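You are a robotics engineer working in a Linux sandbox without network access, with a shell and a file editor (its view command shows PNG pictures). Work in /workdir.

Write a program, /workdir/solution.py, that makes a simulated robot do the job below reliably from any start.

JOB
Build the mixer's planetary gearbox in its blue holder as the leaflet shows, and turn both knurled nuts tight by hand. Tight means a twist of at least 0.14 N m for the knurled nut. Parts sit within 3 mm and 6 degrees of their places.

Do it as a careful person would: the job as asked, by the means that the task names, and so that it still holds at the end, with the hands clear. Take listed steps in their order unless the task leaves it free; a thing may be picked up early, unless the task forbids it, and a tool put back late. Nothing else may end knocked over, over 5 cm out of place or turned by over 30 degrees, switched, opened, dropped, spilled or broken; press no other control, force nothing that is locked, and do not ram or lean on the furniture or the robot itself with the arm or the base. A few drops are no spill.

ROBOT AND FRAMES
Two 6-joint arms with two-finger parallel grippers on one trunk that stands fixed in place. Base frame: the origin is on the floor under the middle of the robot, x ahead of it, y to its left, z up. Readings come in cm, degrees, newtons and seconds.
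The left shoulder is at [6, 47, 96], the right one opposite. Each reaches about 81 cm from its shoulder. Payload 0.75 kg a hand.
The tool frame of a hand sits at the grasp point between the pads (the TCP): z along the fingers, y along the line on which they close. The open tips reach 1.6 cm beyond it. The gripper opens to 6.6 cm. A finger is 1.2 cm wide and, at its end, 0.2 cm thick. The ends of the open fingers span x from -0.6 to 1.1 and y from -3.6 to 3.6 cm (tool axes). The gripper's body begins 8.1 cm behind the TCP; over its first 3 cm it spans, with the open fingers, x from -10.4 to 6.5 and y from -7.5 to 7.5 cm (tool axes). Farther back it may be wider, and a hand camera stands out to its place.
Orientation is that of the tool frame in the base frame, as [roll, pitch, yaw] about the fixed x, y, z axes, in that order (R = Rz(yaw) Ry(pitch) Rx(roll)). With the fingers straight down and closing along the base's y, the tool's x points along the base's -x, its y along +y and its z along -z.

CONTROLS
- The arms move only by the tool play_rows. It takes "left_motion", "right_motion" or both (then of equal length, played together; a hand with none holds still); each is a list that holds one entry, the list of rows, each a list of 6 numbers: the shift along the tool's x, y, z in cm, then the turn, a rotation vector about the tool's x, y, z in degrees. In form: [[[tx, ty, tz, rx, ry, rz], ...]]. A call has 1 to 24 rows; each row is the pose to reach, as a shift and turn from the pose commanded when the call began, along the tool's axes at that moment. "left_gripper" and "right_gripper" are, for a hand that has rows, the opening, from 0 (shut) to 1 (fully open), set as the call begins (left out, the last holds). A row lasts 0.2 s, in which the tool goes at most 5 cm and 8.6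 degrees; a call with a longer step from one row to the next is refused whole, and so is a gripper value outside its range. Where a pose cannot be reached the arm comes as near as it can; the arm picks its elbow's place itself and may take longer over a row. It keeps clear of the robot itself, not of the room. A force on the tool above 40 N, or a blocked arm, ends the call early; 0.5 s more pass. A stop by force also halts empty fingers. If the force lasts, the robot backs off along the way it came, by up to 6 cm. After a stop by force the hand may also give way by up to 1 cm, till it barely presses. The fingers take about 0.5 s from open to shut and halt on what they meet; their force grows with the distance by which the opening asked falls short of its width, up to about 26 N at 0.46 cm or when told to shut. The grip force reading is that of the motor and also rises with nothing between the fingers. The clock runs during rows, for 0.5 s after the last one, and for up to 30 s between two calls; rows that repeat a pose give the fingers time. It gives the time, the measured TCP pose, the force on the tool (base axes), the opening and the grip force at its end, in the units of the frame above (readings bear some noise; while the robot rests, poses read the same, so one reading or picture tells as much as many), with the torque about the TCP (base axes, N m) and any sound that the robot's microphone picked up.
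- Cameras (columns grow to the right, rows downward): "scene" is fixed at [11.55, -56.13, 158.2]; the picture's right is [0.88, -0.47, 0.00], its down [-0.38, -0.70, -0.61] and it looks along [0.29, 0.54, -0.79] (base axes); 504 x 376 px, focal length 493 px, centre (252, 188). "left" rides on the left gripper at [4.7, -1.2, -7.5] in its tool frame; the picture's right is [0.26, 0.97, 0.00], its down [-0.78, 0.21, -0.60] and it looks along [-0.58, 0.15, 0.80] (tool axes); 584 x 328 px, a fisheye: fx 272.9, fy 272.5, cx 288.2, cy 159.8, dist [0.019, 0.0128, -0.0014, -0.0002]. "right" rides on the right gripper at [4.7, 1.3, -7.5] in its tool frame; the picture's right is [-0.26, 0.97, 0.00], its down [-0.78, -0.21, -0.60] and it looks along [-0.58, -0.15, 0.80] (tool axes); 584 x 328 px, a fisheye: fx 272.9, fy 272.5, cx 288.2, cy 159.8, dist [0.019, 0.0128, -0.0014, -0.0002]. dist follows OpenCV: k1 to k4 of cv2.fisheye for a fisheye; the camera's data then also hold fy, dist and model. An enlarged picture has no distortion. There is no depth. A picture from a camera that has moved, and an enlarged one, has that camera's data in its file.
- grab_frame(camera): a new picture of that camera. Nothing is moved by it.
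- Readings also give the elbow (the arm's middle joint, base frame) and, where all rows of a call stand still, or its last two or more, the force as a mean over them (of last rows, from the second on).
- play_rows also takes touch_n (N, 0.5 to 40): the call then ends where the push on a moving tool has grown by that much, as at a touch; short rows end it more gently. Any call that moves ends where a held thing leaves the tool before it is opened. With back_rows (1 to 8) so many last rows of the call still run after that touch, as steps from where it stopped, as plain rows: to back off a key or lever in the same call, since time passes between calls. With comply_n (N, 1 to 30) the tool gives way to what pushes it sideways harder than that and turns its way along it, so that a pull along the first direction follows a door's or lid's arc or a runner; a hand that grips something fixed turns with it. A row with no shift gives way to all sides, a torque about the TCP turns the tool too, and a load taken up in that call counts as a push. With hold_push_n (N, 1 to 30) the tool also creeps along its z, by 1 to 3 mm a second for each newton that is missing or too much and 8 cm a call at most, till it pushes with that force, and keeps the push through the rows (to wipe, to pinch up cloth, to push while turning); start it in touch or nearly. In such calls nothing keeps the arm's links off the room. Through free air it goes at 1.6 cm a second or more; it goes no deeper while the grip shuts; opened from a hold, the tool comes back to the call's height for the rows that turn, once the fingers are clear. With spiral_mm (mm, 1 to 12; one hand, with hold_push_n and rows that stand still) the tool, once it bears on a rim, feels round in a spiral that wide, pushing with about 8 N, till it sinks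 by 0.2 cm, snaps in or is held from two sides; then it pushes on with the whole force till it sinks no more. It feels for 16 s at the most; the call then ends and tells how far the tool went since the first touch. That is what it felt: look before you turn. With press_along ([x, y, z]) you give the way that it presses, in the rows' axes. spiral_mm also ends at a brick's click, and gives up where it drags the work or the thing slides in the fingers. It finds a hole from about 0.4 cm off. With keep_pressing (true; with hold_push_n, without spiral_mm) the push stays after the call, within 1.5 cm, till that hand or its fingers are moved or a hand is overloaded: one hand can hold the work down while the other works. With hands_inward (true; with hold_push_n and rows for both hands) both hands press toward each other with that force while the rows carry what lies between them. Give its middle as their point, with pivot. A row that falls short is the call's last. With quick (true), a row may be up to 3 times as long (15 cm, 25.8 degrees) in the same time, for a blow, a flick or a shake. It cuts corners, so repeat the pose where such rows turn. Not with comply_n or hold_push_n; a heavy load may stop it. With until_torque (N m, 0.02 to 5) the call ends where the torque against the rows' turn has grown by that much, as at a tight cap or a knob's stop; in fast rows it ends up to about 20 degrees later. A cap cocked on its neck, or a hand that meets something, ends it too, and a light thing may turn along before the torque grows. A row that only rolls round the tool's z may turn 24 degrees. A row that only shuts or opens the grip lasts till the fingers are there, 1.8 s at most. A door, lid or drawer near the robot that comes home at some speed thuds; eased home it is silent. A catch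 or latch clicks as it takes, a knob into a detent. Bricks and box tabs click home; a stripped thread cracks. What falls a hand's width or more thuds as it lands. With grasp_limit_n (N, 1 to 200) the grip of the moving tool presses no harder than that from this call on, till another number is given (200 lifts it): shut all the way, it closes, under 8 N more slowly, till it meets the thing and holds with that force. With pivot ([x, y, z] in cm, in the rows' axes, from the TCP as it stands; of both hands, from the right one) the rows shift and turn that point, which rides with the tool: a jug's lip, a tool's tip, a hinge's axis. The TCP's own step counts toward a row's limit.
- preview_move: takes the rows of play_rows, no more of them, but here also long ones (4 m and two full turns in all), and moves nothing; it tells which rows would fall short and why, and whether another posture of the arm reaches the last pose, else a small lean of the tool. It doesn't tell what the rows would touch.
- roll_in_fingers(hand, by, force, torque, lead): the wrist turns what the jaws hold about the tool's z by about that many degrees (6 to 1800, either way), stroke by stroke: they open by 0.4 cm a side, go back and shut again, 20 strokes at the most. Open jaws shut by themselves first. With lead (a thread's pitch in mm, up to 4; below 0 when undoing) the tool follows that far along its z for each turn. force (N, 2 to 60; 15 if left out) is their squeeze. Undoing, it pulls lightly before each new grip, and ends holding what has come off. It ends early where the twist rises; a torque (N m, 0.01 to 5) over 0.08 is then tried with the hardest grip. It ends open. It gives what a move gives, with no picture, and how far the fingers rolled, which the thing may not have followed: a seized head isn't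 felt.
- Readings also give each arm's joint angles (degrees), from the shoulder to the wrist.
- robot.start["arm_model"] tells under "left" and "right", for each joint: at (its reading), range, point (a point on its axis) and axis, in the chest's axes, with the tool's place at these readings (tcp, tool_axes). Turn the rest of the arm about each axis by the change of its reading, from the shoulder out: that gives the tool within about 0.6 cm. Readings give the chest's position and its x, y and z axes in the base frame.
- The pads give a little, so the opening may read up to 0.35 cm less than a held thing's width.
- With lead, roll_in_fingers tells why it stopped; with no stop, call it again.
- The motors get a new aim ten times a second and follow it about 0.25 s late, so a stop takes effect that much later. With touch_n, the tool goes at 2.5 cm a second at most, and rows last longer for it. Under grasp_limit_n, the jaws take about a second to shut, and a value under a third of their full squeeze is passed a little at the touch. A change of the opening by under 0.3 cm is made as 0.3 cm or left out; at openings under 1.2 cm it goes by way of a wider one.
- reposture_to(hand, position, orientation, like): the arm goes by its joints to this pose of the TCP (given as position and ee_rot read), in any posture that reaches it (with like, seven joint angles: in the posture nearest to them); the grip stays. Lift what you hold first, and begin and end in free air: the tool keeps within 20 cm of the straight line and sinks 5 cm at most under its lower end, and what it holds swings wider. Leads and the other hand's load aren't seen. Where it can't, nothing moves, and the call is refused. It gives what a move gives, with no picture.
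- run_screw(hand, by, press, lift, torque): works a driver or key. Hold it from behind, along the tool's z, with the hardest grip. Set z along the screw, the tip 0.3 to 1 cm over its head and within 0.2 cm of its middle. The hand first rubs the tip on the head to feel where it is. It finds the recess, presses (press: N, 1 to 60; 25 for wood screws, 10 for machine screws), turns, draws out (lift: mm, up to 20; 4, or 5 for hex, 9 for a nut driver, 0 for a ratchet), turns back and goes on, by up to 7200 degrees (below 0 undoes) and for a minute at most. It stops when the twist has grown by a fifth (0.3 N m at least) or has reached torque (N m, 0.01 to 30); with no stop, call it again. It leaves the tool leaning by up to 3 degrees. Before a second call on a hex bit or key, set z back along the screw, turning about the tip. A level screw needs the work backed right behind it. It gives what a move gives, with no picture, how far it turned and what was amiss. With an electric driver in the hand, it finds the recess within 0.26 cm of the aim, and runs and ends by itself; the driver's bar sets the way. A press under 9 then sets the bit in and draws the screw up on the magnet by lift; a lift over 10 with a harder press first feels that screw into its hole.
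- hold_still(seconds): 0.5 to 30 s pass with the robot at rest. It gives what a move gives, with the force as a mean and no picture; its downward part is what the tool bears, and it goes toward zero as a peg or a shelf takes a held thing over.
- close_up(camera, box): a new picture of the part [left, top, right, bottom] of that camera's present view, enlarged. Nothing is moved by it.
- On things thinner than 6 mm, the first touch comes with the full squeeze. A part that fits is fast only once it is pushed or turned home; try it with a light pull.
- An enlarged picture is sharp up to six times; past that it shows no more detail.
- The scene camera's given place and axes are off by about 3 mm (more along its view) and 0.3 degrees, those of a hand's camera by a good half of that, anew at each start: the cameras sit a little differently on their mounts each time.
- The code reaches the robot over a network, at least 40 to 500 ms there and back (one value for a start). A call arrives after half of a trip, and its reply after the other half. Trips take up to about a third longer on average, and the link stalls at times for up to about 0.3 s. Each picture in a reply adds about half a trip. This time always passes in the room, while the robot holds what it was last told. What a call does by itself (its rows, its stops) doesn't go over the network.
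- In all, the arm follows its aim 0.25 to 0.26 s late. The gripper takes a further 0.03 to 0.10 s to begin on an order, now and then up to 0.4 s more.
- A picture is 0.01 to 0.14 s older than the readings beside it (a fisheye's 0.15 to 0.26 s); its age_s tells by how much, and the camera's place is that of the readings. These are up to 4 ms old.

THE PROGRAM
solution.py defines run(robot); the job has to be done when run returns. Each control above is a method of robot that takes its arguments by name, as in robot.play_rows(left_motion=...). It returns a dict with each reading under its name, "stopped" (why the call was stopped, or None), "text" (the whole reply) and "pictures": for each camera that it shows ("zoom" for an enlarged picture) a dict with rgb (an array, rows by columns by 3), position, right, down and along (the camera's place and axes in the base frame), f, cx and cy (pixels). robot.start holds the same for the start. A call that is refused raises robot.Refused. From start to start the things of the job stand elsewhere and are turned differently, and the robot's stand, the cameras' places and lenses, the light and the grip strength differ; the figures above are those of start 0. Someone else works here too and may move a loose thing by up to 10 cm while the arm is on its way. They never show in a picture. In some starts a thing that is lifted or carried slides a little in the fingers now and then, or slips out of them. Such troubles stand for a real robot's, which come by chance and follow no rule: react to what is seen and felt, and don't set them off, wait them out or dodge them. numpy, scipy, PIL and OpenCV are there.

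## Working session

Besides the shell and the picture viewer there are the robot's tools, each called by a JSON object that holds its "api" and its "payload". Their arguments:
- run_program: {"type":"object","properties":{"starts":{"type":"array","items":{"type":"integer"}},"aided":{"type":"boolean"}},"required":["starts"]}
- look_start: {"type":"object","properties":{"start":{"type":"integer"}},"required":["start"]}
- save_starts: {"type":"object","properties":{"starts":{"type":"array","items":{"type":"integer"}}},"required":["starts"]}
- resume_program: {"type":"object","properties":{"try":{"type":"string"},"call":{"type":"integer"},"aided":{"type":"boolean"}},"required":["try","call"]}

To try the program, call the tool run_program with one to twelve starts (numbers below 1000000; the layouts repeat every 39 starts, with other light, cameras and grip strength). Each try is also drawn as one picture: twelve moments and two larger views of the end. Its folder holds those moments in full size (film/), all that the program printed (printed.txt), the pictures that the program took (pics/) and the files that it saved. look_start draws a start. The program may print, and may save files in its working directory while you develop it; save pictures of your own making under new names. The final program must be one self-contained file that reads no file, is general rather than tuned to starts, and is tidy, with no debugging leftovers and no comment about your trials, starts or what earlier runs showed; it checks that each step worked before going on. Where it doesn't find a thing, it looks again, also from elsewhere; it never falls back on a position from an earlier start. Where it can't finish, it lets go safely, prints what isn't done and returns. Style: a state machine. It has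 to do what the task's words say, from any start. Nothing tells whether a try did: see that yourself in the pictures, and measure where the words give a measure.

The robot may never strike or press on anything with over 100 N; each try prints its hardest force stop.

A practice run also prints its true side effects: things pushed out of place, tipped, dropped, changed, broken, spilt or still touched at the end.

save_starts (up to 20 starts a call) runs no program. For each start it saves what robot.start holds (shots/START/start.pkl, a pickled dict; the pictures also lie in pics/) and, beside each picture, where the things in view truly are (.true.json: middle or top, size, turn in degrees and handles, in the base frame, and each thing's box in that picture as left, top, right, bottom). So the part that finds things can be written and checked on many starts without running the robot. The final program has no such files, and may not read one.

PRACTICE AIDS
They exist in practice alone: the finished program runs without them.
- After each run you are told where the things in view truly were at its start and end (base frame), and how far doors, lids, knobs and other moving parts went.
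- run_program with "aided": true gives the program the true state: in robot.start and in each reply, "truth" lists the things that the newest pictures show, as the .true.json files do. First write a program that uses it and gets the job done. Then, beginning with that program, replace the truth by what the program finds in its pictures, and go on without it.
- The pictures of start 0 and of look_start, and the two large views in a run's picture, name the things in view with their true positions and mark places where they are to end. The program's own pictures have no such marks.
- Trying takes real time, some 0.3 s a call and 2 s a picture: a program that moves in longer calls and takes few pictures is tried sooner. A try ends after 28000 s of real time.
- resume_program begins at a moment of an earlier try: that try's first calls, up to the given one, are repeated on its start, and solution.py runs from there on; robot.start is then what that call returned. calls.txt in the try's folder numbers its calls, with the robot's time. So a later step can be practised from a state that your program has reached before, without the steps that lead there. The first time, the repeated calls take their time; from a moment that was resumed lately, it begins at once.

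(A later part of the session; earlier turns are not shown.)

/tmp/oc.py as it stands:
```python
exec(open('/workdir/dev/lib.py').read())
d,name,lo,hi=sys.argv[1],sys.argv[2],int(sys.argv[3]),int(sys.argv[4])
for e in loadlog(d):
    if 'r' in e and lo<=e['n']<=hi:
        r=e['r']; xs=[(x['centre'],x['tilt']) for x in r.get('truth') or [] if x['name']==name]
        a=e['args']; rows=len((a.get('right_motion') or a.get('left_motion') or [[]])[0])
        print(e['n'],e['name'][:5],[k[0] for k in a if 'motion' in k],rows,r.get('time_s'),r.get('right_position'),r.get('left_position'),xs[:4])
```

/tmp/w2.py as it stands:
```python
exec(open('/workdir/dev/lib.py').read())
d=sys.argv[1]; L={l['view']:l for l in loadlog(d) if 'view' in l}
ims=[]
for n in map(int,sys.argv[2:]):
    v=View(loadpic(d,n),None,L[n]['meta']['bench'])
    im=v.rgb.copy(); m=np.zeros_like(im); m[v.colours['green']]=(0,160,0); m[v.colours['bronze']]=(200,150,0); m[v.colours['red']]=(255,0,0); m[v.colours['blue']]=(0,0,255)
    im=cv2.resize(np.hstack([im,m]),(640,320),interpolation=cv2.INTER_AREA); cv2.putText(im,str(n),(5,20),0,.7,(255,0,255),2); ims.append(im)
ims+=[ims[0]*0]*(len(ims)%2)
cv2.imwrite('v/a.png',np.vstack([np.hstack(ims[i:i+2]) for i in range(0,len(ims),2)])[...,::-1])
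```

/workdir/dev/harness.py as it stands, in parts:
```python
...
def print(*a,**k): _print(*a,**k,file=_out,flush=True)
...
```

```bash
cd /workdir; cat src/d_parts.py; cat dev/t1.py; cat dev/n0.py
```

```text
# ----------------------------------------------------------------------------------------------
# The holder and the parts. Each frame lies on the axis, at the bottom; ears lie along its y.
# ----------------------------------------------------------------------------------------------


def rectangle(x, y):
    return np.array([[x, y], [-x, y], [-x, -y], [x, -y]])


def holder_shape():
    shape = Shape(0.2).box((-4.2, 4.2), (-5.5, 5.5), (0, 0.6)).outline(rectangle(4.17, 5.46), 0.58)
    shape.outline(rectangle(2.65, 3.1), 3.6).outline(rectangle(2.65, 3.1), 0.6)
    shape.outline(rectangle(0.5, 2.8) - (3.45, 0), 0.65).circle(1.0, 2.36)
    for side in (-1, 1):
        shape.box((side * 1.9, side * 2.65), (-3.1, 3.1), (0, 3.6))
        shape.box((-2.65, 2.65), (side * 2.35, side * 3.1), (0, 3.6))
        shape.line((side * 1.9, -3.1, 3.6), (side * 1.9, 3.1, 3.6))
        shape.line((-1.7, side * 2.35, 3.6), (1.7, side * 2.35, 3.6))
    for corner, bolt in zip(rectangle(2.65, 3.1), rectangle(3.4, 4.7)):
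        shape.line((*corner, 0.6), (*corner, 3.6))
        shape.outline(heading(np.arange(6) * 60.0)[:, :2] * 0.425 + bolt, 0.9)
        shape.tube(0.37, 0, 0.9, at=bolt)
    return shape


def add_ears(shape, low, high, holes=True):
    for side, at in zip((-1, 1), STUDS):
        angles = np.arange(-135.0, 136, 15) + 90 * side
        shape.tube(0.62, low, high, 0.28 * holes, at).barrel(0.62, low, high, at)
        shape.circle(0.62, low, at, angles).circle(0.62, high, at, angles)
        shape.box((-0.35, 0.35), (side * 2.7, side * 3.1), (low, high))
        if holes:
            shape.circle(0.37, high, at)
    return shape


def housing_shape():
    shape = add_ears(Shape().drum(2.8, 1.4, 2.6, 1.62), 1.4, 2.6, holes=False)
    shape.tube(1.7, 0, 1.7, 0.82).circle(1.705, 2.6).circle(1.62, 1.7).circle(0.82, 1.7)
    for at in STUDS:
        shape.pin(0.245, 2.6, 7.52, at)
    return shape


def ring_shape(height):
    return add_ears(Shape().drum(2.8, 0, height, 2.35), 0, height)


def cover_shape():
    shape = add_ears(Shape().drum(2.8, 0, 0.7, 0.55), 0, 0.7).drum(1.47, 0.7, 1.58, 1.12)
    return shape.circle(1.2, 1.58).circle(0.55, 0.88)


def carrier_shape(pins, low, high, top, *shaft):
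    """The shaft is given by pieces: radius, lower and upper end."""
    shape = Shape(0.1).drum(2.15, low, high - 0.045).circle(2.105, high)
    for radius, lower, upper in shaft:
        shape.tube(radius, lower - 0.1, upper).barrel(radius, lower, upper).circle(radius + 0.01, lower)
    for at in pin_places(pins):
        shape.pin(0.29, high, top, at)
    return shape


def pin_places(count):
    return heading(np.arange(count) * 360 / count)[:, :2] * 1.5


def bearing_shape(radius, height, bore, seal):
    shape = Shape(0.08).drum(radius, 0, height - 0.04, bore).circle(bore, height - 0.04)
    for edge in (bore + 0.045, *seal, radius - 0.043):
        shape.circle(edge, height)
    return shape


def planet_shape(height):
    shape = Shape(0.06).tube(0.85, 0, height, 0.3).teeth(18, 0.96, 0.78, height)
    shape.circle(0.38, height).circle(0.31, height - 0.07).barrel(0.97, 0, height)
    return shape.circle(0.97, 0, angles=np.arange(18) * 20.0)


def pinion_shape():
    shape = Shape(0.08).tube(0.55, 0, 1.0).teeth(12, 0.68, 0.48, 1.0).barrel(0.66, 0, 1.0)
    return shape.circle(0.66, 0, angles=np.arange(12) * 30.0).pin(0.39, 1.0, 3.8)


def nut_shape():
    ridges = np.arange(30) * 12.0
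    shape = Shape(0.05).tube(0.89, 1.8, 1.9, 0.33).tube(0.94, 1.0, 1.81, 0.27).barrel(1.015, 1.0, 1.82)
    for (radius, half, z), way in itertools.product(((0.922, 0.034, 1.9), (0.977, 0.047, 1.83)), (-1, 1)):
        out, side = heading(ridges), heading(ridges + 90) * way
        shape.add(out * radius + side * half + UP * z, unit(out - 1.1 * side))
    shape.circle(1.015, 1.0, angles=ridges).circle(0.325, 1.9).circle(0.279, 1.84)
    return shape.tube(0.6, 0, 1.0).barrel(0.6, 0, 1.0).circle(0.6, 0)


def block_shape():
    corners = rectangle(2.28, 9.6)
    shape = Shape(0.25).box((-2.28, 2.28), (-9.6, 9.6), (0, 2.72)).outline(corners, 0).outline(corners, 2.72)
    return shape.circle(0.95, 2.72, (0, -6.5)).circle(0.95, 2.72, (0, 6.5))


@dataclass(eq=False)
class Kind:
    name: str
    shape: Shape
    colour: str
    height: float
    width: float  # between the fingers
    grip: float  # how low the fingertips come, above its bottom
    period: float  # the turn after which it looks the same, 0 for any
    eared: bool = False
    reversible: bool = False
    lying: tuple = ()  # the tilts at which it rests when it has tipped over, the usual one first

    @property
    def size(self):
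        return 8.1 if self.eared else max(self.height, self.width)

    @property
    def phases(self):
        """Turns to try, so that one of them lays its teeth about right."""
        return np.arange(3) * self.period / 3 if 0 < self.period <= 30 else [0]

    def least_match(self, frame):
        """Chance lays many edges of a small part, and few of a large one."""
        if tipped(frame):
            return 0.55 if self.size < 4 else 0.43
        return 0.58 if self.width < 2 else 0.5

    def middle(self, frame):
        return carry(frame, UP * self.height / 2)

    def heights(self, frame):
        """How high its lowest and its highest point lie."""
        return np.sort(carry(frame, self.shape.skin)[:, 2])[[0, -1]]


STUDS = np.array([[0, -3.42], [0, 3.42]])
HOLDER = holder_shape()
HOUSING = Kind("housing", housing_shape(), "steel", 7.5, 5.6, 1.6, 180, eared=True)
LARGE_BEARING = Kind("large bearing", bearing_shape(1.6, 0.9, 0.753, (0.957, 1.425)), "red",
                     0.9, 3.2, 0.45, 0, reversible=True)
OUTPUT_CARRIER = Kind("output carrier", carrier_shape(4, 4.31, 4.85, 6.0, (0.67, 0.1, 1.5), (0.725, 1.52, 4.31)),
                      "steel", 6.0, 4.3, 4.0, 90, lying=(71, 88, 125, 180))
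STEEL_PLANET = Kind("steel planet", planet_shape(1.2), "steel",
                    1.2, 1.8, 0.55, 20, reversible=True, lying=(90,))
TALL_RING = Kind("tall black ring gear", ring_shape(2.0), "black",
                 2.0, 5.6, 0.7, 180, eared=True, reversible=True)
BLACK_CARRIER = Kind("black planet carrier", carrier_shape(3, 1.36, 1.77, 2.6, (0.65, 0.1, 1.36)), "black",
                     2.6, 4.3, 1.25, 120, lying=(42, 180))
BRONZE_PLANET = Kind("bronze planet", planet_shape(0.9), "bronze",
                     0.9, 1.8, 0.3, 20, reversible=True, lying=(90,))
SHORT_RING = Kind("short bronze ring gear", ring_shape(1.4), "bronze",
                  1.4, 5.6, 0.3, 180, eared=True, reversible=True)
PINION = Kind("motor pinion", pinion_shape(), "steel", 3.8, 0.78, 2.8, 30, lying=(95,))
COVER = Kind("end cover", cover_shape(), "steel", 1.58, 2.94, 0.85, 180, eared=True)
SMALL_BEARING = Kind("small bearing", bearing_shape(1.1, 0.7, 0.4, (0.58, 0.985)), "red",
                     0.7, 2.2, 0.2, 0, reversible=True)
NUT = Kind("knurled nut", nut_shape(), "bronze", 1.9, 2.0, 1.0, 12, lying=(90, 68, 180))
BLOCK = Kind("wooden block", block_shape(), "bronze", 2.72, 19.2, 0, 180)
PARTS = [HOUSING, LARGE_BEARING, OUTPUT_CARRIER, STEEL_PLANET, TALL_RING, BLACK_CARRIER,
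         BRONZE_PLANET, SHORT_RING, PINION, COVER, SMALL_BEARING, NUT]


# ----------------------------------------------------------------------------------------------
# The gripper, in the tool's frame.
# ----------------------------------------------------------------------------------------------

FULL_OPENING = 6.6
PINCH = np.array([0.41, 0, 1.15])
FINGER = [(1.6, -0.09, 0.91, 0, 0.18), (-1, -1.04, 1.42, 0.26, 1.35),
          (-4.5, -2.8, 2.0, 0.48, 2.9), (-8.1, -3.2, 2.9, 0.6, 3.6)]


@functools.lru_cache(maxsize=None)
def fingers(opening):
    """Both fingers, from their sections: height, least and most x, inner and outer y."""
    shape = Shape(0.08)
    for side in (-1, 1):
        sections = [np.array([(x, side * (opening / 2 + y), z) for x, y in
                              ((back, inner), (front, inner), (front, outer), (back, outer))])
                    for z, back, front, inner, outer in FINGER]
        for lower, upper in itertools.pairwise(sections):
            shape.hull(np.vstack([lower, upper]))
        tip, above = sections[:2]
        shape.line(tip[0], tip[1]).line(tip[1], tip[2]).line(tip[0], above[0]).line(tip[2], above[2])
    return shape


def palm_shape():
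    shape = Shape().box((-3.6, 3.6), (-7.5, 7.5), (-12, -8.1)).box((2, 6.7), (-3.6, 3.6), (-12, -6.9))
    shape.hull([(x, y, z) for y in (-2.4, 2.4)
                for x, z in ((-3, -8.1), (-10.5, -9.4), (-12, -12), (-9, -15), (-3, -15))])
    return shape.box((-4, 4), (-4, 4), (-24, -12))


PALM = palm_shape()
TIP_CORNERS = np.array([(x, 0, FINGER[0][0]) for x in FINGER[0][1:3]])
HAND_CORNERS = np.vstack([PINCH, *PALM.corners])
UPTO=19
def judge(job):
    thing=job.plan.thing
    xs=[x for x in DBG.last or [] if KINDS_BY.get(x['name']) is thing.kind]
    x=min(xs,key=lambda x:length(np.array(x['centre'])-thing.middle),default=None)
    if x is None: return
    ok=x['tilt']<4 and abs(x['foot_top_z'][0]-job.seat[2,3])<.35
    print('   TRUTH',x['centre'],x['foot_top_z'],'tilt',x['tilt'],'seat z %.2f'%job.seat[2,3],'' if ok else 'BAD')
class Stop(Exception): pass
_next=Job.next_step
def _n(job): judge(job); return _next(job)
Job.next_step=_n
_choose=Job.choose
def _c(job):
    if getattr(job,'judged',None)!=len(job.built):
        job.judged=len(job.built); checkpoint(job); note('T',len(job.built),'%.0f'%(time.time()-DBG.t0))
        if not job.built: note('STOCK',[(t.kind.name,t.frame[:3,3].round(1).tolist(),round(tilt_of(t.frame))) for t in job.world.things if t.frame[2,3]>74.01 or tipped(t.frame)],len(job.world.things),[k.name for k in job.lacking()])
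    if len(job.built)>=UPTO: raise Stop
    return _choose(job)
Job.choose=_c
def run(robot):
    DBG.robot=robot=Proxy(robot); job=restore() if RESUME else Job(robot)
    try: job.run()
    except Stop: pass
    except Exception: traceback.print_exc()
    finally: _print('built',len(job.built),job.doubts); dump(job)
def nut_truth(job,tag):
    for x in DBG.last or []:
        if x['name']=='knurled nut' and length(np.array(x['centre'][:2])-job.seat[:2,3])<2: print('   ',tag,'truth',x['centre'],x['foot_top_z'],'yaw',x['yaw'],'tilt',x['tilt'])
```

```bash
cd /workdir; python3 - <<'E'
import glob,re
for d in sorted(glob.glob('runs/04[3-9]*')+glob.glob('runs/05*')):
    try: L=open(d+'/notes.txt').read().split('\n')
    except: continue
    cur=None; pl=[]; last=None
    for l in L:
        m=re.match(r'\d+: == (.*?) (left|right)',l)
        if m: cur=m.group(1); pl=[]
        m=re.match(r'(\d+): placed ([\d.]+) \[(.*)\]',l)
        if m and cur!='knurled nut': pl.append((int(m.group(1)),float(m.group(2)),[float(x) for x in m.group(3).split()][:3]))
        if ('TRUTH' in l or 'check:' in l) and len(pl)>1: print(d[5:],cur,pl,l[-32:]); pl=[]
E
```

```text
047_start84 housing [(165, 0.38, [0.15, -0.02, 0.3]), (169, 0.32, [0.16, 0.03, 0.25]), (171, 0.24, [0.12, -0.0, 0.77]), (173, 0.21, [0.31, -0.08, 0.22])] ousing does not sit in its place
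051_start46 large bearing [(267, 0.61, [0.1, -0.05, 1.03]), (269, 0.7, [-0.08, 0.06, 0.24])] , 80.1] tilt 17 seat z 78.10 BAD
```

```bash
cd /workdir; cat src/e_arm.py
```

```text
# ----------------------------------------------------------------------------------------------
# The arms.
# ----------------------------------------------------------------------------------------------

JOINTS = [0, 1, 3, 4, 5, 6]
SHOULDER = 1
PLAY = np.array([0.3, 1.7, 0.3, 0.3, 0.2, 0.4])  # how far a joint's aim turns back before it follows


class Trouble(Exception):
    """A step did not go as planned."""


class Chain:
    """The angles of an arm's six joints against the pose of its tool."""

    def __init__(self, model, chest):
        at = np.array(model["at"])[JOINTS]
        _, self.shoulder, elbow, _, wrist, _ = np.array(model["point"])[JOINTS] + chest
        self.limits = np.array(model["range"])[JOINTS].T
        self.sense = np.sign(model["axis"][0][2])
        upper = elbow - self.shoulder
        self.upper, self.fore = length(upper), length(wrist - elbow)
        self.hand = length(model["tcp"] + chest - wrist)
        self.crook = math.atan2(upper @ heading(self.sense * at[0]), upper[2]) / RAD - at[1]

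    def forward(self, angles):
        swing, shoulder, elbow, twist, bend, roll = angles
        base = about_z(self.sense * swing)
        fore = base @ about_y(shoulder + elbow)
        tool = fore @ about_z(self.sense * twist) @ about_y(bend) @ about_z(self.sense * roll)
        return pose(self.shoulder + self.upper * base @ about_y(shoulder + self.crook)[:, 2]
                    + self.fore * fore[:, 2] + self.hand * tool[:, 2], tool)

    def backward(self, tool):
        """The angles for a pose, with the elbow up and the wrist bent forward; None if too far."""
        x, y, z = tool[:3, 3] - self.hand * tool[:3, 2] - self.shoulder
        span = math.hypot(x, y, z)
        if not 10 < span < self.upper + self.fore + 2:
            return None
        span = min(span, self.upper + self.fore - 0.2)
        swing = math.atan2(y, x) / RAD
        elbow = math.acos((span ** 2 - self.upper ** 2 - self.fore ** 2) / (2 * self.upper * self.fore))
        shoulder = math.atan2(math.hypot(x, y), z) - math.atan2(
            self.fore * math.sin(elbow), self.upper + self.fore * math.cos(elbow))
        wrist = (about_z(swing) @ about_y((shoulder + elbow) / RAD)).T @ tool[:3, :3]
        return np.array([self.sense * swing, shoulder / RAD - self.crook, elbow / RAD + self.crook,
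                         self.sense * math.atan2(wrist[1, 2], wrist[0, 2]) / RAD,
                         math.acos(min(1.0, wrist[2, 2])) / RAD,
                         self.sense * math.atan2(wrist[2, 1], -wrist[2, 0]) / RAD])

    def nearest(self, tool, angles):
        """The angles for a pose that lies close to the one at the given angles."""
        for _ in range(4):
            rates = self.rates(angles)
            angles = angles + np.linalg.solve(rates.T @ rates + 1e-4 * np.eye(6),
                                              rates.T @ gap(tool, self.forward(angles)))
        return angles

    def rates(self, angles):
        here = self.forward(angles)
        return np.stack([gap(self.forward(angles + step), here) for step in np.eye(6) / 100], 1) * 100


class Arm:
    """One arm. Its motors lag behind their aim and the tool lies off their readings; poses given
    to it and read from it are true ones, as well as the pictures have shown them."""

    def __init__(self, robot, name):
        self.robot, self.name = robot, name
        self.chain = Chain(robot.start["arm_model"][name], np.array(robot.start["chest position"]))
        self.note(robot.start)
        self.aim = self.chain.forward(self.angles)
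        self.lens = View(robot.start["pictures"][name])
        self.given_mount = self.mount = inverse(self.aim) @ self.lens.frame
        self.offsets = np.zeros(6)
        self.correction = np.eye(4)
        self.lag = np.array([-0.1, -1.8, 0.3, 0.0, -0.5, -0.2])
        self.play = PLAY / 2
        self.asked = FULL_OPENING

    def note(self, reply):
        rotation = Rotation.from_euler("xyz", reply[self.name + "_ee_rot"], degrees=True)
        self.angles = self.chain.nearest(pose(reply[self.name + "_position"], rotation.as_matrix()),
                                         np.array(reply[self.name + "_joint angles"])[JOINTS])
        self.opening = reply[self.name + "_opening"]
        self.force = np.array(reply[self.name + "_wrist_force"])
        self.torque = np.array(reply[self.name + "_wrist_torque"])

    @property
    def tool(self):
        return self.tool_at(self.angles)

    def tool_at(self, angles):
        return self.correction @ self.chain.forward(angles + self.offsets)

    def angles_for(self, tool):
        angles = self.chain.backward(inverse(self.correction) @ tool)
        return None if angles is None else angles - self.offsets

    def strain(self, tool):
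        """How awkward a pose is for the arm: 0 at ease, 1 or more where it must not be sent."""
        angles = self.angles_for(tool)
        if angles is None:
            return 9.0
        low, high = self.chain.limits
        room = np.minimum(angles - low, high - angles).min()
        return max(0.0, (12 - room) / 8, (50 - angles[2]) / 24, (30 - angles[4]) / 18,
                   (abs(angles[3]) - 100) / 40)

    def send(self, aims, **options):
        """Send the motors' aim through these poses. Returns why it was stopped, if it was."""
        for first in range(0, len(aims), 24):
            back = inverse(self.aim)
            rows = [[*(back @ aim)[:3, 3].tolist(), *turn_of((back @ aim)[:3, :3]).tolist()]
                    for aim in aims[first:first + 24]]
            reply = self.robot.play_rows(**{self.name + "_motion": [rows]}, **options)
            self.note(reply)
            self.aim = aims[first + len(rows) - 1]
            if reply["stopped"]:
                self.aim = self.chain.forward(self.angles)
                return reply["stopped"]
            if "out of reach" in reply["text"]:
                self.aim_here(reply)
                return "out of reach"
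        return None

    def aim_here(self, reply):
        """Set the motors' aim, which is not known after a row fell short, to where the tool is."""
        self.aim = self.chain.forward(self.angles)
        self.note(self.robot.reposture_to(
            hand=self.name, position=reply[self.name + "_position"],
            orientation=reply[self.name + "_ee_rot"], like=reply[self.name + "_joint angles"]))

    @property
    def lead(self):
        return self.chain.nearest(self.aim, self.angles) - self.angles

    def drive(self, path, **options):
        """Run the joints' aim through these angles."""
        aims = [self.aim]
        for aim in map(self.chain.forward, path):
            start, way = aims[-1], gap(aim, aims[-1])
            count = int(max(length(way[:3]) / 4.8, length(way[3:]) / 8.3)) + 1
            aims += [between(start, aim, (k + 1) / count) for k in range(count)]
        stopped = self.send(aims[1:], **options)
        if stopped:
            self.play = PLAY / 2
            raise Trouble(stopped)

    def follow(self, path, **options):
        """Run the joints through these angles, leading each by its usual lag in the way it goes."""
        aims, last = [], self.angles
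        for angles in path:
            before = self.play
            self.play = np.where(np.abs(angles - last) > 0.015, PLAY * (angles > last), before)
            if abs(self.play - before)[SHOULDER] > 0.6:
                aims.append(last + self.lag + self.play)
            aims.append(angles + self.lag + self.play)
            last = angles
        self.drive(aims, **options)
        self.lag = self.lag + np.clip(last - self.angles, -0.6, 0.6) / 4

    def glide(self, path, pace=1.0, **options):
        """Follow a line of joint angles, easing in and out."""
        path = np.vstack([self.angles, path])
        low, high = self.chain.limits
        if np.abs(np.diff(path, axis=0)).max() > 35 or not ((low < path) & (path < high))[1:].all():
            raise Trouble("the joints cannot follow this way")
        tools = [self.chain.forward(angles) for angles in path]
        ways = np.array([gap(*pair) for pair in itertools.pairwise(tools)])
        marks = np.cumsum(np.r_[0, np.maximum(length(ways[:, :3]) / 3, length(ways[:, 3:]) / 7)])
        marks /= pace
        ease = min(marks[-1] / 2, 1.5)
        count = int(marks[-1] + 2 * ease) + 2
        speed = np.minimum(np.arange(count) + 0.7, np.arange(count)[::-1] + 0.3).clip(0, 2 * ease + 0.01)
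        times = np.cumsum(speed) / speed.sum() * marks[-1]
        self.follow(np.stack([np.interp(times, marks, joint) for joint in path.T], 1), **options)

    def through(self, tools):
        """Joint angles for these poses."""
        path = [self.angles_for(tool) for tool in tools]
        if any(angles is None for angles in path):
            raise Trouble("out of reach")
        return path

    def line(self, start, end):
        """Joint angles along the straight line between two poses."""
        way = gap(end, start)
        count = int(max(length(way[:3]), length(way[3:]) / 3)) + 1
        return self.through(between(start, end, (k + 1) / count) for k in range(count))

    def slide(self, target, pace=0.6, **options):
        self.glide(self.line(self.tool, target), pace, **options)

    def rise(self, height, pace):
        """Go straight up, at first slowly."""
        start = self.tool
        self.slide(shifted(start, UP * 1.2), 0.15)
        self.slide(shifted(start, UP * height), pace)

    def miss(self, target, point):
        """Shift of a point of the tool, and turn, that are left to the target."""
        return np.r_[carry(target, point) - carry(self.tool, point), gap(target, self.tool)[3:]]

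    def approach(self, miss, point, side_lead=0.8):
        """One fine step. A joint that turns back gets lost in its play, so few of them do. The aim
        gets at most so far beside a tool that is held up."""
        if length(miss[:2]) > 4 or length(miss[3:]) > 25:
            raise Trouble("the arm is far from its place")
        rates = self.chain.rates(self.angles + self.offsets)
        rates[:3] += np.cross(rates[3:].T * RAD, self.tool[:3, :3] @ point).T
        weights = np.array([50, 50, 12, 2, 2, 1])
        gains = np.r_[0.65, 0.65, 0.85, [np.clip(length(miss[3:]) / 3, 0.4, 0.9)] * 3]
        weighted = np.vstack([rates * weights[:, None], 1.5 * np.eye(6)])
        wanted = np.r_[miss * weights * gains, np.zeros(6)]
        ways, choices = np.where(self.play > PLAY / 2, 1, -1), []
        for signs in map(np.array, itertools.product((1, -1), repeat=6)):
            amounts, left = nnls(weighted * signs, wanted)
            bother = (signs != ways) @ [2, 9 * (ways[SHOULDER] > 0), 3, 1, 2, 0.1]
            choices.append((left ** 2 + bother, amounts * signs))
        change = min(choices, key=lambda choice: choice[0])[1]
        lead = self.lead - 0.6 * PLAY * ways * (change * ways < -0.01)
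        sideways = rates[:2] @ lead
        if length(sideways) > side_lead:
            lead -= np.linalg.solve(rates, np.r_[sideways - side_lead * unit(sideways), np.zeros(4)])
        if change[SHOULDER] > 0.01:
            lead[SHOULDER] = max(self.lead[SHOULDER], self.lag[SHOULDER] + PLAY[SHOULDER] - 0.4)
        elif change[SHOULDER] < -0.01:
            lead[SHOULDER] = min(self.lead[SHOULDER], self.lag[SHOULDER] + 0.3)
        self.play = np.where(np.abs(change) > 0.01, PLAY * (change > 0), self.play)
        self.drive([self.angles + lead + share * change for share in (0.7, 1)])

    def settle(self, target, point=PINCH, within=0.08, under=0.3):
        """Bring a point of the tool to where it lies in the target pose, or at most so far under."""
        for tried in range(24):
            miss, slack = self.miss(target, point), max(1, tried / 8)
            if (length(miss[:2]) < within * slack and -0.1 < miss[2] / slack < under
                    and length(miss[3:]) < 1.2 * slack):
                return
            if tried % 7 == 4 and length(miss[3:]) > 1.5 * slack:  # fine steps mend no tilt
                self.slide(shifted(target, UP * 0.6), 0.3)
            else:
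                self.approach(np.r_[miss[:2], max(miss[2], -0.4), miss[3:]], point)
        raise Trouble("the arm does not get to its place")

    def relax(self):
        """Take the downward push off the tool."""
        lead = self.lead
        lead[SHOULDER] = min(lead[SHOULDER], self.lag[SHOULDER] + PLAY[SHOULDER] - 0.5)
        self.drive([self.angles + lead])

    def grip(self, opening, force=200):
        self.asked = float(np.clip(opening, 0, FULL_OPENING))
        return self.send([self.aim], grasp_limit_n=force,
                         **{self.name + "_gripper": self.asked / FULL_OPENING})

    def holds(self, kind):
        return self.asked == 0 and abs(self.opening + 0.1 - kind.width) < 0.3

    def look(self, point, radius):
        """An enlarged picture of what lies round a point."""
        self.lens.frame = self.tool @ self.mount
        reply = self.robot.close_up(camera=self.name, box=self.lens.box_round(point, radius))
        return self.view_of(reply["pictures"]["zoom"])

    def look_wide(self):
        return self.view_of(self.robot.grab_frame(camera=self.name)["pictures"][self.name])

    def look_at_fingers(self):
        """A picture of the open fingers, placed in the tool's frame."""
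        view = self.look(carry(self.tool, [0.3, 0, 1]), 4.5)
        view.blockers, view.frame = [], self.mount
        return view

    def correct(self, motion, view):
        """Take in that the world appeared in a view as if moved so."""
        back = inverse(motion)
        self.correction = back @ self.correction
        view.frame = back @ view.frame
        view.blockers = [(shape, back @ frame, grow) for shape, frame, grow in view.blockers]

    def view_of(self, picture):
        self.angles = self.chain.nearest(camera_frame(picture) @ inverse(self.given_mount), self.angles)
        view = View(picture, self.tool @ self.mount, self.lens.bench)
        view.blockers.append((fingers(round(self.opening, 1)), self.tool, 0.06))
        return view
```

```bash
cd /workdir; cat src/c_view.py
```

```text
# ----------------------------------------------------------------------------------------------
# Pictures, and fitting shapes to their edges.
# ----------------------------------------------------------------------------------------------

CLIPPED = 249


def camera_frame(picture):
    axes = np.stack([picture["right"], picture["down"], picture["along"]], 1)
    return pose(picture["position"], Rotation.from_matrix(axes).as_matrix())


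def tint_of(rgb):
    """How much redder and bluer than green pixels are, and how light, as logarithms."""
    red, green, blue = np.moveaxis(np.log(rgb + 8), -1, 0)
    return np.stack([red - green, blue - green, green], -1)


class View:
    """A picture with its lens, the camera's best known pose, and the tint that it gives the bench."""

    def __init__(self, picture, frame=None, bench=None):
        self.rgb = np.asarray(picture["rgb"])
        self.frame = camera_frame(picture) if frame is None else frame
        self.focal = np.array([picture["f"], picture.get("fy", picture["f"])])
        self.centre = np.array([picture["cx"], picture["cy"]]) - 0.5
        self.fisheye = picture["dist"] if picture.get("model") == "fisheye" else None
        self.size = np.array(self.rgb.shape[1::-1])
        self.blockers = []
        self.grains = {}
        self.smooth = cv2.GaussianBlur(self.rgb.astype(np.float32), (0, 0), 0.8)
        self.bench = self.find_bench_tint() if bench is None else bench

    @property
    def eye(self):
        return self.frame[:3, 3]

    def find_bench_tint(self):
        """The commonest tint among the lighter pixels that show the middle of the bench."""
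        places = np.stack(np.meshgrid(np.arange(36, 55), np.arange(-40, 23), BENCH), -1).reshape(-1, 3)
        rgb = self.sample(self.project(places)[None])[0][self.sees(places)]
        tints = tint_of(rgb[rgb.max(1) < CLIPPED])
        if len(tints) < 50:
            return np.array([-0.18, -0.18, 5.1])
        tints = tints[tints[:, 2] > np.percentile(tints[:, 2], 90) - 0.6]
        alike = length(tints[:, None, :2] - tints[:, :2]) < 0.05
        return np.median(tints[alike[alike.sum(1).argmax()]], 0)

    def tint(self):
        """How much redder and bluer than the green bench each pixel is, and how much lighter."""
        rgb = self.smooth.copy()
        only_green = (rgb[..., 1] >= CLIPPED) & (rgb[..., ::2] < CLIPPED).all(-1)
        unclipped = ((rgb[..., ::2] + 8) / np.exp(self.bench[:2])).min(-1) - 8
        rgb[only_green, 1] = np.maximum(rgb[..., 1], unclipped)[only_green]
        tint = tint_of(rgb) - self.bench
        greenish = (length(tint[..., :2]) < 0.1) & (tint[..., 2] > -0.8)
        return tint - (np.median(tint[greenish], 0) if greenish.mean() > 0.02 else 0)

    def colours(self):
        redder, bluer, lighter = np.moveaxis(self.tint, 2, 0)
        blurred = cv2.GaussianBlur(lighter, (0, 0), 1)
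        plain = np.hypot(*np.gradient(blurred)) < 0.04
        red = redder + np.minimum(bluer, 0) > 0.38
        white = self.smooth[..., 2] < self.smooth[..., 0] + 4
        return {"green": (np.hypot(redder, bluer) < 0.1) & plain,
                "blue": (bluer > 0.15) & (bluer > redder + 0.1) & ~white,
                "red": red,
                "bronze": (redder - bluer > 0.4) & ~red,
                "black": lighter < -0.5}

    def has_colour(self, colour, shape, frame, others=(), strict=True):
        """Whether a body's pixels go with this colour. Steel may mirror something dark, so it is only
        told from black if strict."""
        pixels = self.grid[0][self.covered_by(shape, frame)]
        level = carry(frame, shape.skin.mean(0))[2]
        x, y = pixels[self.sees(self.on_level(pixels, level), others)].T
        if not len(x):
            return False
        for hue, share in (("red", 0.15), ("bronze", 0.13)):
            if self.colours[hue][y, x].mean() > share:
                return colour == hue
        lighter = np.median(self.tint[y, x, 2])
        if colour == "steel":
            return not strict or lighter > -0.78
        return colour == "black" and (not strict or lighter < -0.4)

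    def grid(self):
        """Pixels spread over the picture, and the places on the bench's level that they show."""
        step = 1 if self.fisheye is not None else 2
        pixels = np.stack(np.meshgrid(*(np.arange(0, size, step) for size in self.size)), -1)
        return pixels, self.on_level(pixels, BENCH)

    def covered_by(self, shape, frame, grow=0.0):
        """Which pixels of the grid show this body."""
        pixels, places = self.grid
        outline = self.project(carry(frame, shape.skin))
        margin = 2 + 1.5 * grow * self.scale(frame[:3, 3])
        near = ((pixels > outline.min(0) - margin) & (pixels < outline.max(0) + margin)).all(-1)
        back, beyond = inverse(frame), 2 * places[near] - self.eye
        near[near] = shape.hides(carry(back, beyond), carry(back, self.eye), grow)
        return near

    def project(self, points):
        local = (np.asarray(points, float) - self.eye) @ self.frame[:3, :3]
        if self.fisheye is None:
            return local[..., :2] / np.maximum(local[..., 2:], 1e-3) * self.focal + self.centre
        out = length(local[..., :2])[..., None] + 1e-9
        angle = np.arctan2(out, local[..., 2:])
        bent = angle * np.polyval([*self.fisheye[::-1], 1], angle ** 2)
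        return local[..., :2] / out * bent * self.focal + self.centre

    def rays(self, pixels):
        flat = (np.asarray(pixels, float) - self.centre) / self.focal
        if self.fisheye is not None:
            bent = angle = length(flat)[..., None] + 1e-9
            for _ in range(6):
                angle = bent / np.polyval([*self.fisheye[::-1], 1], angle ** 2)
            flat = flat / bent * np.tan(np.minimum(angle, 1.5))
        return unit(np.concatenate([flat, np.ones_like(flat[..., :1])], -1)) @ self.frame[:3, :3].T

    def on_level(self, pixels, z):
        rays = self.rays(pixels)
        return self.eye + rays * ((z - self.eye[2]) / np.minimum(rays[..., 2:], -1e-3))

    def inside(self, pixels, margin=0):
        return ((pixels >= margin) & (pixels <= self.size - 1 - margin)).all(-1)

    def scale(self, point):
        """Pixels to the cm at a point."""
        across = unit(np.cross(point - self.eye, self.frame[:3, 1]))
        return length(self.project(point + 0.1 * across) - self.project(point)) * 10

    def box_round(self, point, radius):
        """The square of the picture that shows what lies round a point."""
        half = np.clip(radius * self.scale(point), self.size[0] / 12, self.size[1] / 2)
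        middle = np.clip(self.project(point), half, self.size - half)
        return [*(middle - half).tolist(), *(middle + half).tolist()]

    def sample(self, pixels, image=None):
        pixels = np.asarray(pixels, np.float32)
        return cv2.remap(self.smooth if image is None else image, pixels[..., 0], pixels[..., 1],
                         cv2.INTER_LINEAR, borderMode=cv2.BORDER_REPLICATE)

    def sees(self, points, others=()):
        """Which points are in the picture and behind nothing."""
        seen = self.inside(self.project(points), 3)
        for shape, frame, grow in [*others, *self.blockers]:
            back = inverse(frame)
            seen[seen] = ~shape.hides(carry(back, points[seen]), carry(back, self.eye), grow)
        return seen

    def edges(self, bodies, others=()):
        """Points of the bodies' visible edges, their pixels, and the edges' normals there."""
        points, tangents = [], []
        for shape, frame in bodies:
            local, along = shape.edges(carry(inverse(frame), self.eye))
            points.append(carry(frame, local))
            tangents.append(along @ frame[:3, :3].T)
        points, tangents = np.vstack(points), np.vstack(tangents)
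        seen = self.sees(points, [(*body, -0.012) for body in bodies] + list(others))
        seen &= np.abs((unit(points - self.eye) * tangents).sum(1)) < 0.97
        points, tangents = points[seen], tangents[seen]
        pixels = self.project(points)
        along = unit(self.project(points + 0.01 * tangents) - pixels)
        return points, pixels, along[:, ::-1] * (1, -1)

    def steps_across(self, pixels, normals, reach):
        """Where the colour steps along each normal within so many pixels, and how clearly."""
        offsets = np.arange(-reach - 2.0, reach + 2.5)
        sideways = normals[:, ::-1] * (1, -1)
        middle = pixels[:, None] + normals[:, None] * offsets[:, None]
        left, centre, right = (self.sample(middle + k * sideways[:, None]) for k in (-1.5, 0, 1.5))
        profile = (left + centre + right) / 3
        slope = length(profile[:, 2:] - profile[:, :-2]) / 2
        drift = length(right - left)[:, 2:-2] / 3
        before, here, after = slope[:, :-2], slope[:, 1:-1], slope[:, 2:]
        peak = (here > before) & (here >= after) & self.inside(middle[:, 2:-2], 2)
        place = offsets[2:-2] + 0.5 * (before - after) / np.minimum(before - 2 * here + after, -1e-6)
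        clarity = here ** 2 / (here ** 2 + 25 + 4 * drift ** 2)
        return np.where(peak, place, 0), np.where(peak, clarity, 0)

    def grain_of(self, shrink):
        """The direction of the edges, as a doubled angle, in the picture made smaller."""
        if shrink not in self.grains:
            small = cv2.resize(cv2.GaussianBlur(self.smooth, (0, 0), 0.6 * shrink), None,
                               fx=1 / shrink, fy=1 / shrink, interpolation=cv2.INTER_LINEAR)
            across, down = (cv2.Sobel(small, cv2.CV_32F, 1 - k, k) / 8 for k in (0, 1))
            xx, yy, xy = (across ** 2).sum(2), (down ** 2).sum(2), (across * down).sum(2)
            self.grains[shrink] = np.stack([xx - yy, 2 * xy]) / (xx + yy + 20)
        return self.grains[shrink]

    def best_shift(self, bodies, reach, others=(), grain=0.06):
        """The shift in pixels, within reach (cm), that lays the bodies' edges on the picture's."""
        points, pixels, normals = self.edges(bodies, others)
        if len(points) < 8:
            return np.zeros(2), 0.0
        scale = self.scale(points.mean(0))
        shrink = max(1.0, round(2 * grain * scale) / 2)
        span = int(np.ceil(reach * scale / shrink))
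        grain = self.grain_of(shrink)
        cells = np.round((pixels + 0.5) / shrink + 0.5).astype(int)
        cells = np.clip(cells, 0, np.array(grain.shape[:0:-1]) + 1)
        grain = np.pad(grain, ((0, 0), (span + 1, span + 1), (span + 1, span + 1)))
        doubled = np.stack([normals[:, 0] ** 2 - normals[:, 1] ** 2, 2 * normals.prod(1)], 1)
        score = np.zeros((2 * span + 1,) * 2, np.float32)
        for (x, y), (a, b) in zip(cells, doubled.astype(np.float32)):
            window = grain[:, y:y + 2 * span + 1, x:x + 2 * span + 1]
            score += a * window[0] + b * window[1]
        y, x = np.unravel_index(score.argmax(), score.shape)
        return (np.array([x, y]) - span) * shrink, float(score.max() / len(cells))


@dataclass
class Fit:
    motion: np.ndarray
    spread: np.ndarray
    match: float
    count: int


def spread_of(shift, angle):
    """Covariance of a pose from its standard deviations of shift and of turn."""
    return np.diag(np.r_[np.broadcast_to(shift, 3), np.broadcast_to(angle, 3)] ** 2 + 1e-10)


def pixel_rates(view, points, pivot):
    """How the points' pixels follow a nudge about the pivot."""
    pixels = view.project(points)
    by_shift = np.stack([view.project(points + 0.01 * axis) - pixels for axis in np.eye(3)], 2) * 100
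    by_turn = np.cross((points - pivot)[:, None], by_shift) * RAD
    return np.concatenate([by_shift, by_turn], 2)


def fit(views, bodies, pivot, spread, others=(), search=0.0, reach=0.2, grain=0.06):
    """Move the bodies as one, within the given spread, till their edges lie on the pictures'."""
    stiffness = np.linalg.inv(spread)
    step = np.zeros(6)

    def moved():
        return [(shape, nudge(step, pivot) @ frame) for shape, frame in bodies]

    if search:
        shift, _ = views[0].best_shift(bodies, search, others, grain)
        points = views[0].edges(bodies, others)[0]
        if len(points):
            rates = pixel_rates(views[0], points, pivot).reshape(-1, 6)
            weight = 10 / len(points)
            step = np.linalg.solve(weight * rates.T @ rates + stiffness,
                                   weight * rates.T @ np.tile(shift, len(points)))
    information, matches = stiffness, np.zeros(0)
    for width in (reach, reach / 2, reach / 4):
        found = []
        for view in views:
            points, pixels, normals = view.edges(moved(), others)
            if len(points) >= 6:
                window = max(3, int(round(width * view.scale(points.mean(0)))))
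                rates = np.einsum("nk,nkj->nj", normals, pixel_rates(view, points, pivot + step[:3]))
                found.append((rates, window, *view.steps_across(pixels, normals, window)))
        change = np.zeros(6)
        for share in (0.5, 0.5, 0.35, 0.35, 0.25, 0.25, 0.2):
            information, pull, matches = stiffness.copy(), -stiffness @ (step + change), [np.zeros(0)]
            for rates, window, places, clarity in found:
                blur = max(0.8, share * window)
                misses = places - (rates @ change)[:, None]
                likely = clarity * np.exp(-0.5 * (misses / blur) ** 2)
                likely /= likely.sum(1, keepdims=True) + 0.2
                trust = 1 / (4 * blur ** 2)
                information += trust * (rates.T * likely.sum(1)) @ rates
                pull += trust * rates.T @ (likely * misses).sum(1)
                matches.append((clarity * (np.abs(misses) < 1.5)).max(1))
            change += np.linalg.solve(information, pull)
            matches = np.concatenate(matches)
        step = np.r_[step[:3] + change[:3], turn_of(turn(change[3:]) @ turn(step[3:]))]
    match = float(matches.mean()) if len(matches) else 0.0
    return Fit(nudge(step, pivot), np.linalg.inv(information), match, len(matches))
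```

```bash
cd /workdir; grep -n "motor pinion" runs/051_start120/notes.txt | grep -v "ident.*\(pinion:0\)" | cut -c1-200 | head -30; echo; for d in runs/04[3-9]* runs/05*; do grep -h "ident" $d/notes.txt | grep -E "ident [0-9.]+ [a-z ]+:([2-9][0-9]|1[0-9][0-9])/[0-9.]+/([1-9]|0\.[1-9]|0\.0[1-9])" | sed -E "s/^([0-9]+): +ident [0-9.]+ ([a-z ]+:[0-9]+\/[0-9.]+\/[0-9.]+).*/${d#runs/} \1 \2/"; done | head -80
```

```text
20:59:   ident 2.1 steel planet:0/0.85/0.93 motor pinion:1/0.40/0.00
24:63:   ident 2.2 bronze planet:0/0.84/0.90 steel planet:0/0.84/0.00 motor pinion:1/0.44/0.00
37:72:   ident 0.9 motor pinion:1/0.23/0.00
59:88: SAB [('knurled nut', 75), ('motor pinion', 90), ('bronze planet', 90)]
88:144:   ident 2.1 steel planet:0/0.79/0.81 motor pinion:1/0.29/0.00
90:144: SAB motor pinion 90 True
91:144: == motor pinion left -50 30 180 3.54 ASIDE [37.7  11.94 76.8 ] 0.00
92:147: locate motor pinion 0.74 [-0.02 -0.07 -0.04 -0.63 -0.21  1.01]
93:150: locate motor pinion 0.77 [ 0.23 -0.16  0.13 -0.62 -0.73 27.48]
98:181: locate motor pinion 0.45 [-0.52  0.33 -0.35  9.92  0.78 -2.67]
99:set_down: the motor pinion is not where it was
100:185: lacking ['motor pinion']
108:193:   ident 5.5 motor pinion:100/0.51/0.00 motor pinion:98/0.33/0.00 end cover:0/0.33/0.00
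110:193:   ident 0.9 motor pinion:1/0.25/0.00
112:194:   ident 0.9 motor pinion:1/0.25/0.00
147:257: STOCK [('knurled nut', [48.0, -11.0, 74.9], 88), ('motor pinion', [34.9, 18.6, 74.7], 95), ('black planet carrier', [55.2, -8.3, 76.0], 0), ('bronze planet', [39.9, -4.2, 74.8], 89)] 19 []
486:778: == motor pinion left -105 180 180 4.14 ASIDE [36.8  18.66 74.52] 94.58
487:782: locate motor pinion 0.40 [-0.05 -0.01 -0.11 22.62 -1.08  1.26]
488:pick: the motor pinion is not where it was
489:786: lacking ['motor pinion']
491:792:   ident 4.3 motor pinion:98/0.54/0.00 motor pinion:101/0.50/0.00 housing:0/0.19/0.00
493:792: lacking ['motor pinion']
494:795:   ident 4.0 motor pinion:94/0.46/0.00 motor pinion:93/0.37/0.00 motor pinion:94/0.33/0.00
495:796:   ident 5.8 motor pinion:99/0.81/0.00 motor pinion:95/0.62/0.00 end cover:0/0.51/0.00
497:797:   ident 4.6 motor pinion:99/0.50/0.00 end cover:0/0.32/0.00 motor pinion:99/0.23/0.00
499:797: lacking ['motor pinion']
501:800:   ident 4.8 motor pinion:93/0.31/0.00 motor pinion:101/0.29/0.00 motor pinion:95/0.22/0.00
507:802:   ident 4.8 motor pinion:100/0.32/0.00 motor pinion:94/0.24/0.00 motor pinion:94/0.22/0.00
513:804: lacking ['motor pinion']
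519:808: lacking ['motor pinion']

047_start96 264 output carrier:71/0.58/1.53
048_start46 130 steel planet:96/0.58/0.19
048_start46 139 steel planet:90/0.64/0.40
048_start46 715 steel planet:96/0.84/0.84
048_start46 755 steel planet:90/0.61/0.28
048_start46 767 steel planet:88/0.66/0.25
048_start46 768 steel planet:92/0.83/0.48
048_start46 770 steel planet:91/0.76/0.61
048_start92 248 output carrier:61/0.47/0.65
049_start92 197 output carrier:179/0.88/2.49
049_start92 243 output carrier:71/0.56/1.42
049_start92 244 output carrier:71/0.63/1.81
050_start95 285 output carrier:87/0.58/1.45
050_start95 286 output carrier:89/0.58/1.51
051_start118 130 knurled nut:92/0.56/0.21
051_start118 131 knurled nut:92/0.56/0.19
051_start118 190 steel planet:89/0.56/0.17
051_start118 230 black planet carrier:38/0.80/2.84
051_start118 519 steel planet:86/0.70/0.45
051_start119 127 black planet carrier:38/0.80/2.84
051_start119 128 black planet carrier:38/0.81/2.91
051_start119 169 knurled nut:87/0.61/0.37
051_start119 277 output carrier:73/0.59/1.24
051_start120 141 knurled nut:88/0.74/0.77
051_start120 191 motor pinion:95/0.59/0.30
051_start120 256 bronze planet:89/0.64/0.29
051_start120 845 motor pinion:104/0.57/0.24
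051_start120 912 motor pinion:98/0.57/0.28
051_start120 1423 knurled nut:175/0.63/0.44
051_start121 225 knurled nut:90/0.57/0.24
051_start121 427 motor pinion:96/0.56/0.21
051_start122 153 knurled nut:93/0.66/0.55
051_start122 227 knurled nut:178/0.83/0.92
051_start122 290 motor pinion:97/0.57/0.27
051_start122 293 motor pinion:97/0.62/0.41
051_start122 1112 motor pinion:91/0.55/0.19
051_start122 1623 knurled nut:178/0.83/0.89
051_start122 1624 knurled nut:178/0.85/0.94
051_start122 1673 knurled nut:89/0.65/0.48
051_start127 213 black planet carrier:33/0.55/1.00
051_start127 303 output carrier:124/0.47/0.33
051_start129 146 motor pinion:93/0.73/0.83
051_start129 204 bronze planet:88/0.62/0.25
051_start46 137 black planet carrier:38/0.81/2.92
051_start46 197 knurled nut:90/0.58/0.27
```

```bash
cd /workdir; sed -n 489,498p runs/051_start120/notes.txt | cut -c1-160; python3 /tmp/w2.py runs/051_start120 782 792 795 796 797 845; python3 /tmp/oc.py runs/051_start120 "motor pinion" 780 783
```

```text
786: lacking ['motor pinion']
791:   ident 4.0 motor pinion:94/0.43/0.00 motor pinion:95/0.31/0.00 motor pinion:0/0.26/0.00
792:   ident 4.3 motor pinion:98/0.54/0.00 motor pinion:101/0.50/0.00 housing:0/0.19/0.00
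792:   ident 0.9 motor pinion:0/0.21/0.00
792: lacking ['motor pinion']
795:   ident 4.0 motor pinion:94/0.46/0.00 motor pinion:93/0.37/0.00 motor pinion:94/0.33/0.00
796:   ident 5.8 motor pinion:99/0.81/0.00 motor pinion:95/0.62/0.00 end cover:0/0.51/0.00
796:   ident 0.9 motor pinion:0/0.24/0.00
797:   ident 4.6 motor pinion:99/0.50/0.00 end cover:0/0.32/0.00 motor pinion:99/0.23/0.00
797:   ident 0.9 motor pinion:0/0.21/0.00
780 play_ ['l'] 24 1175.9 [29.59, -48.39, 103.93] [38.14, 17.66, 80.77] [([36.6, 18.3, 74.5], 94)]
781 play_ ['l'] 2 1176.9 [29.59, -48.39, 103.93] [37.76, 18.13, 79.39] [([36.6, 18.3, 74.5], 94)]
782 close [] 0 None None None [([36.6, 18.3, 74.5], 94)]
783 play_ ['l'] 1 1178.0 [29.59, -48.39, 103.93] [37.76, 18.13, 79.38] [([36.6, 18.3, 74.5], 94)]
```

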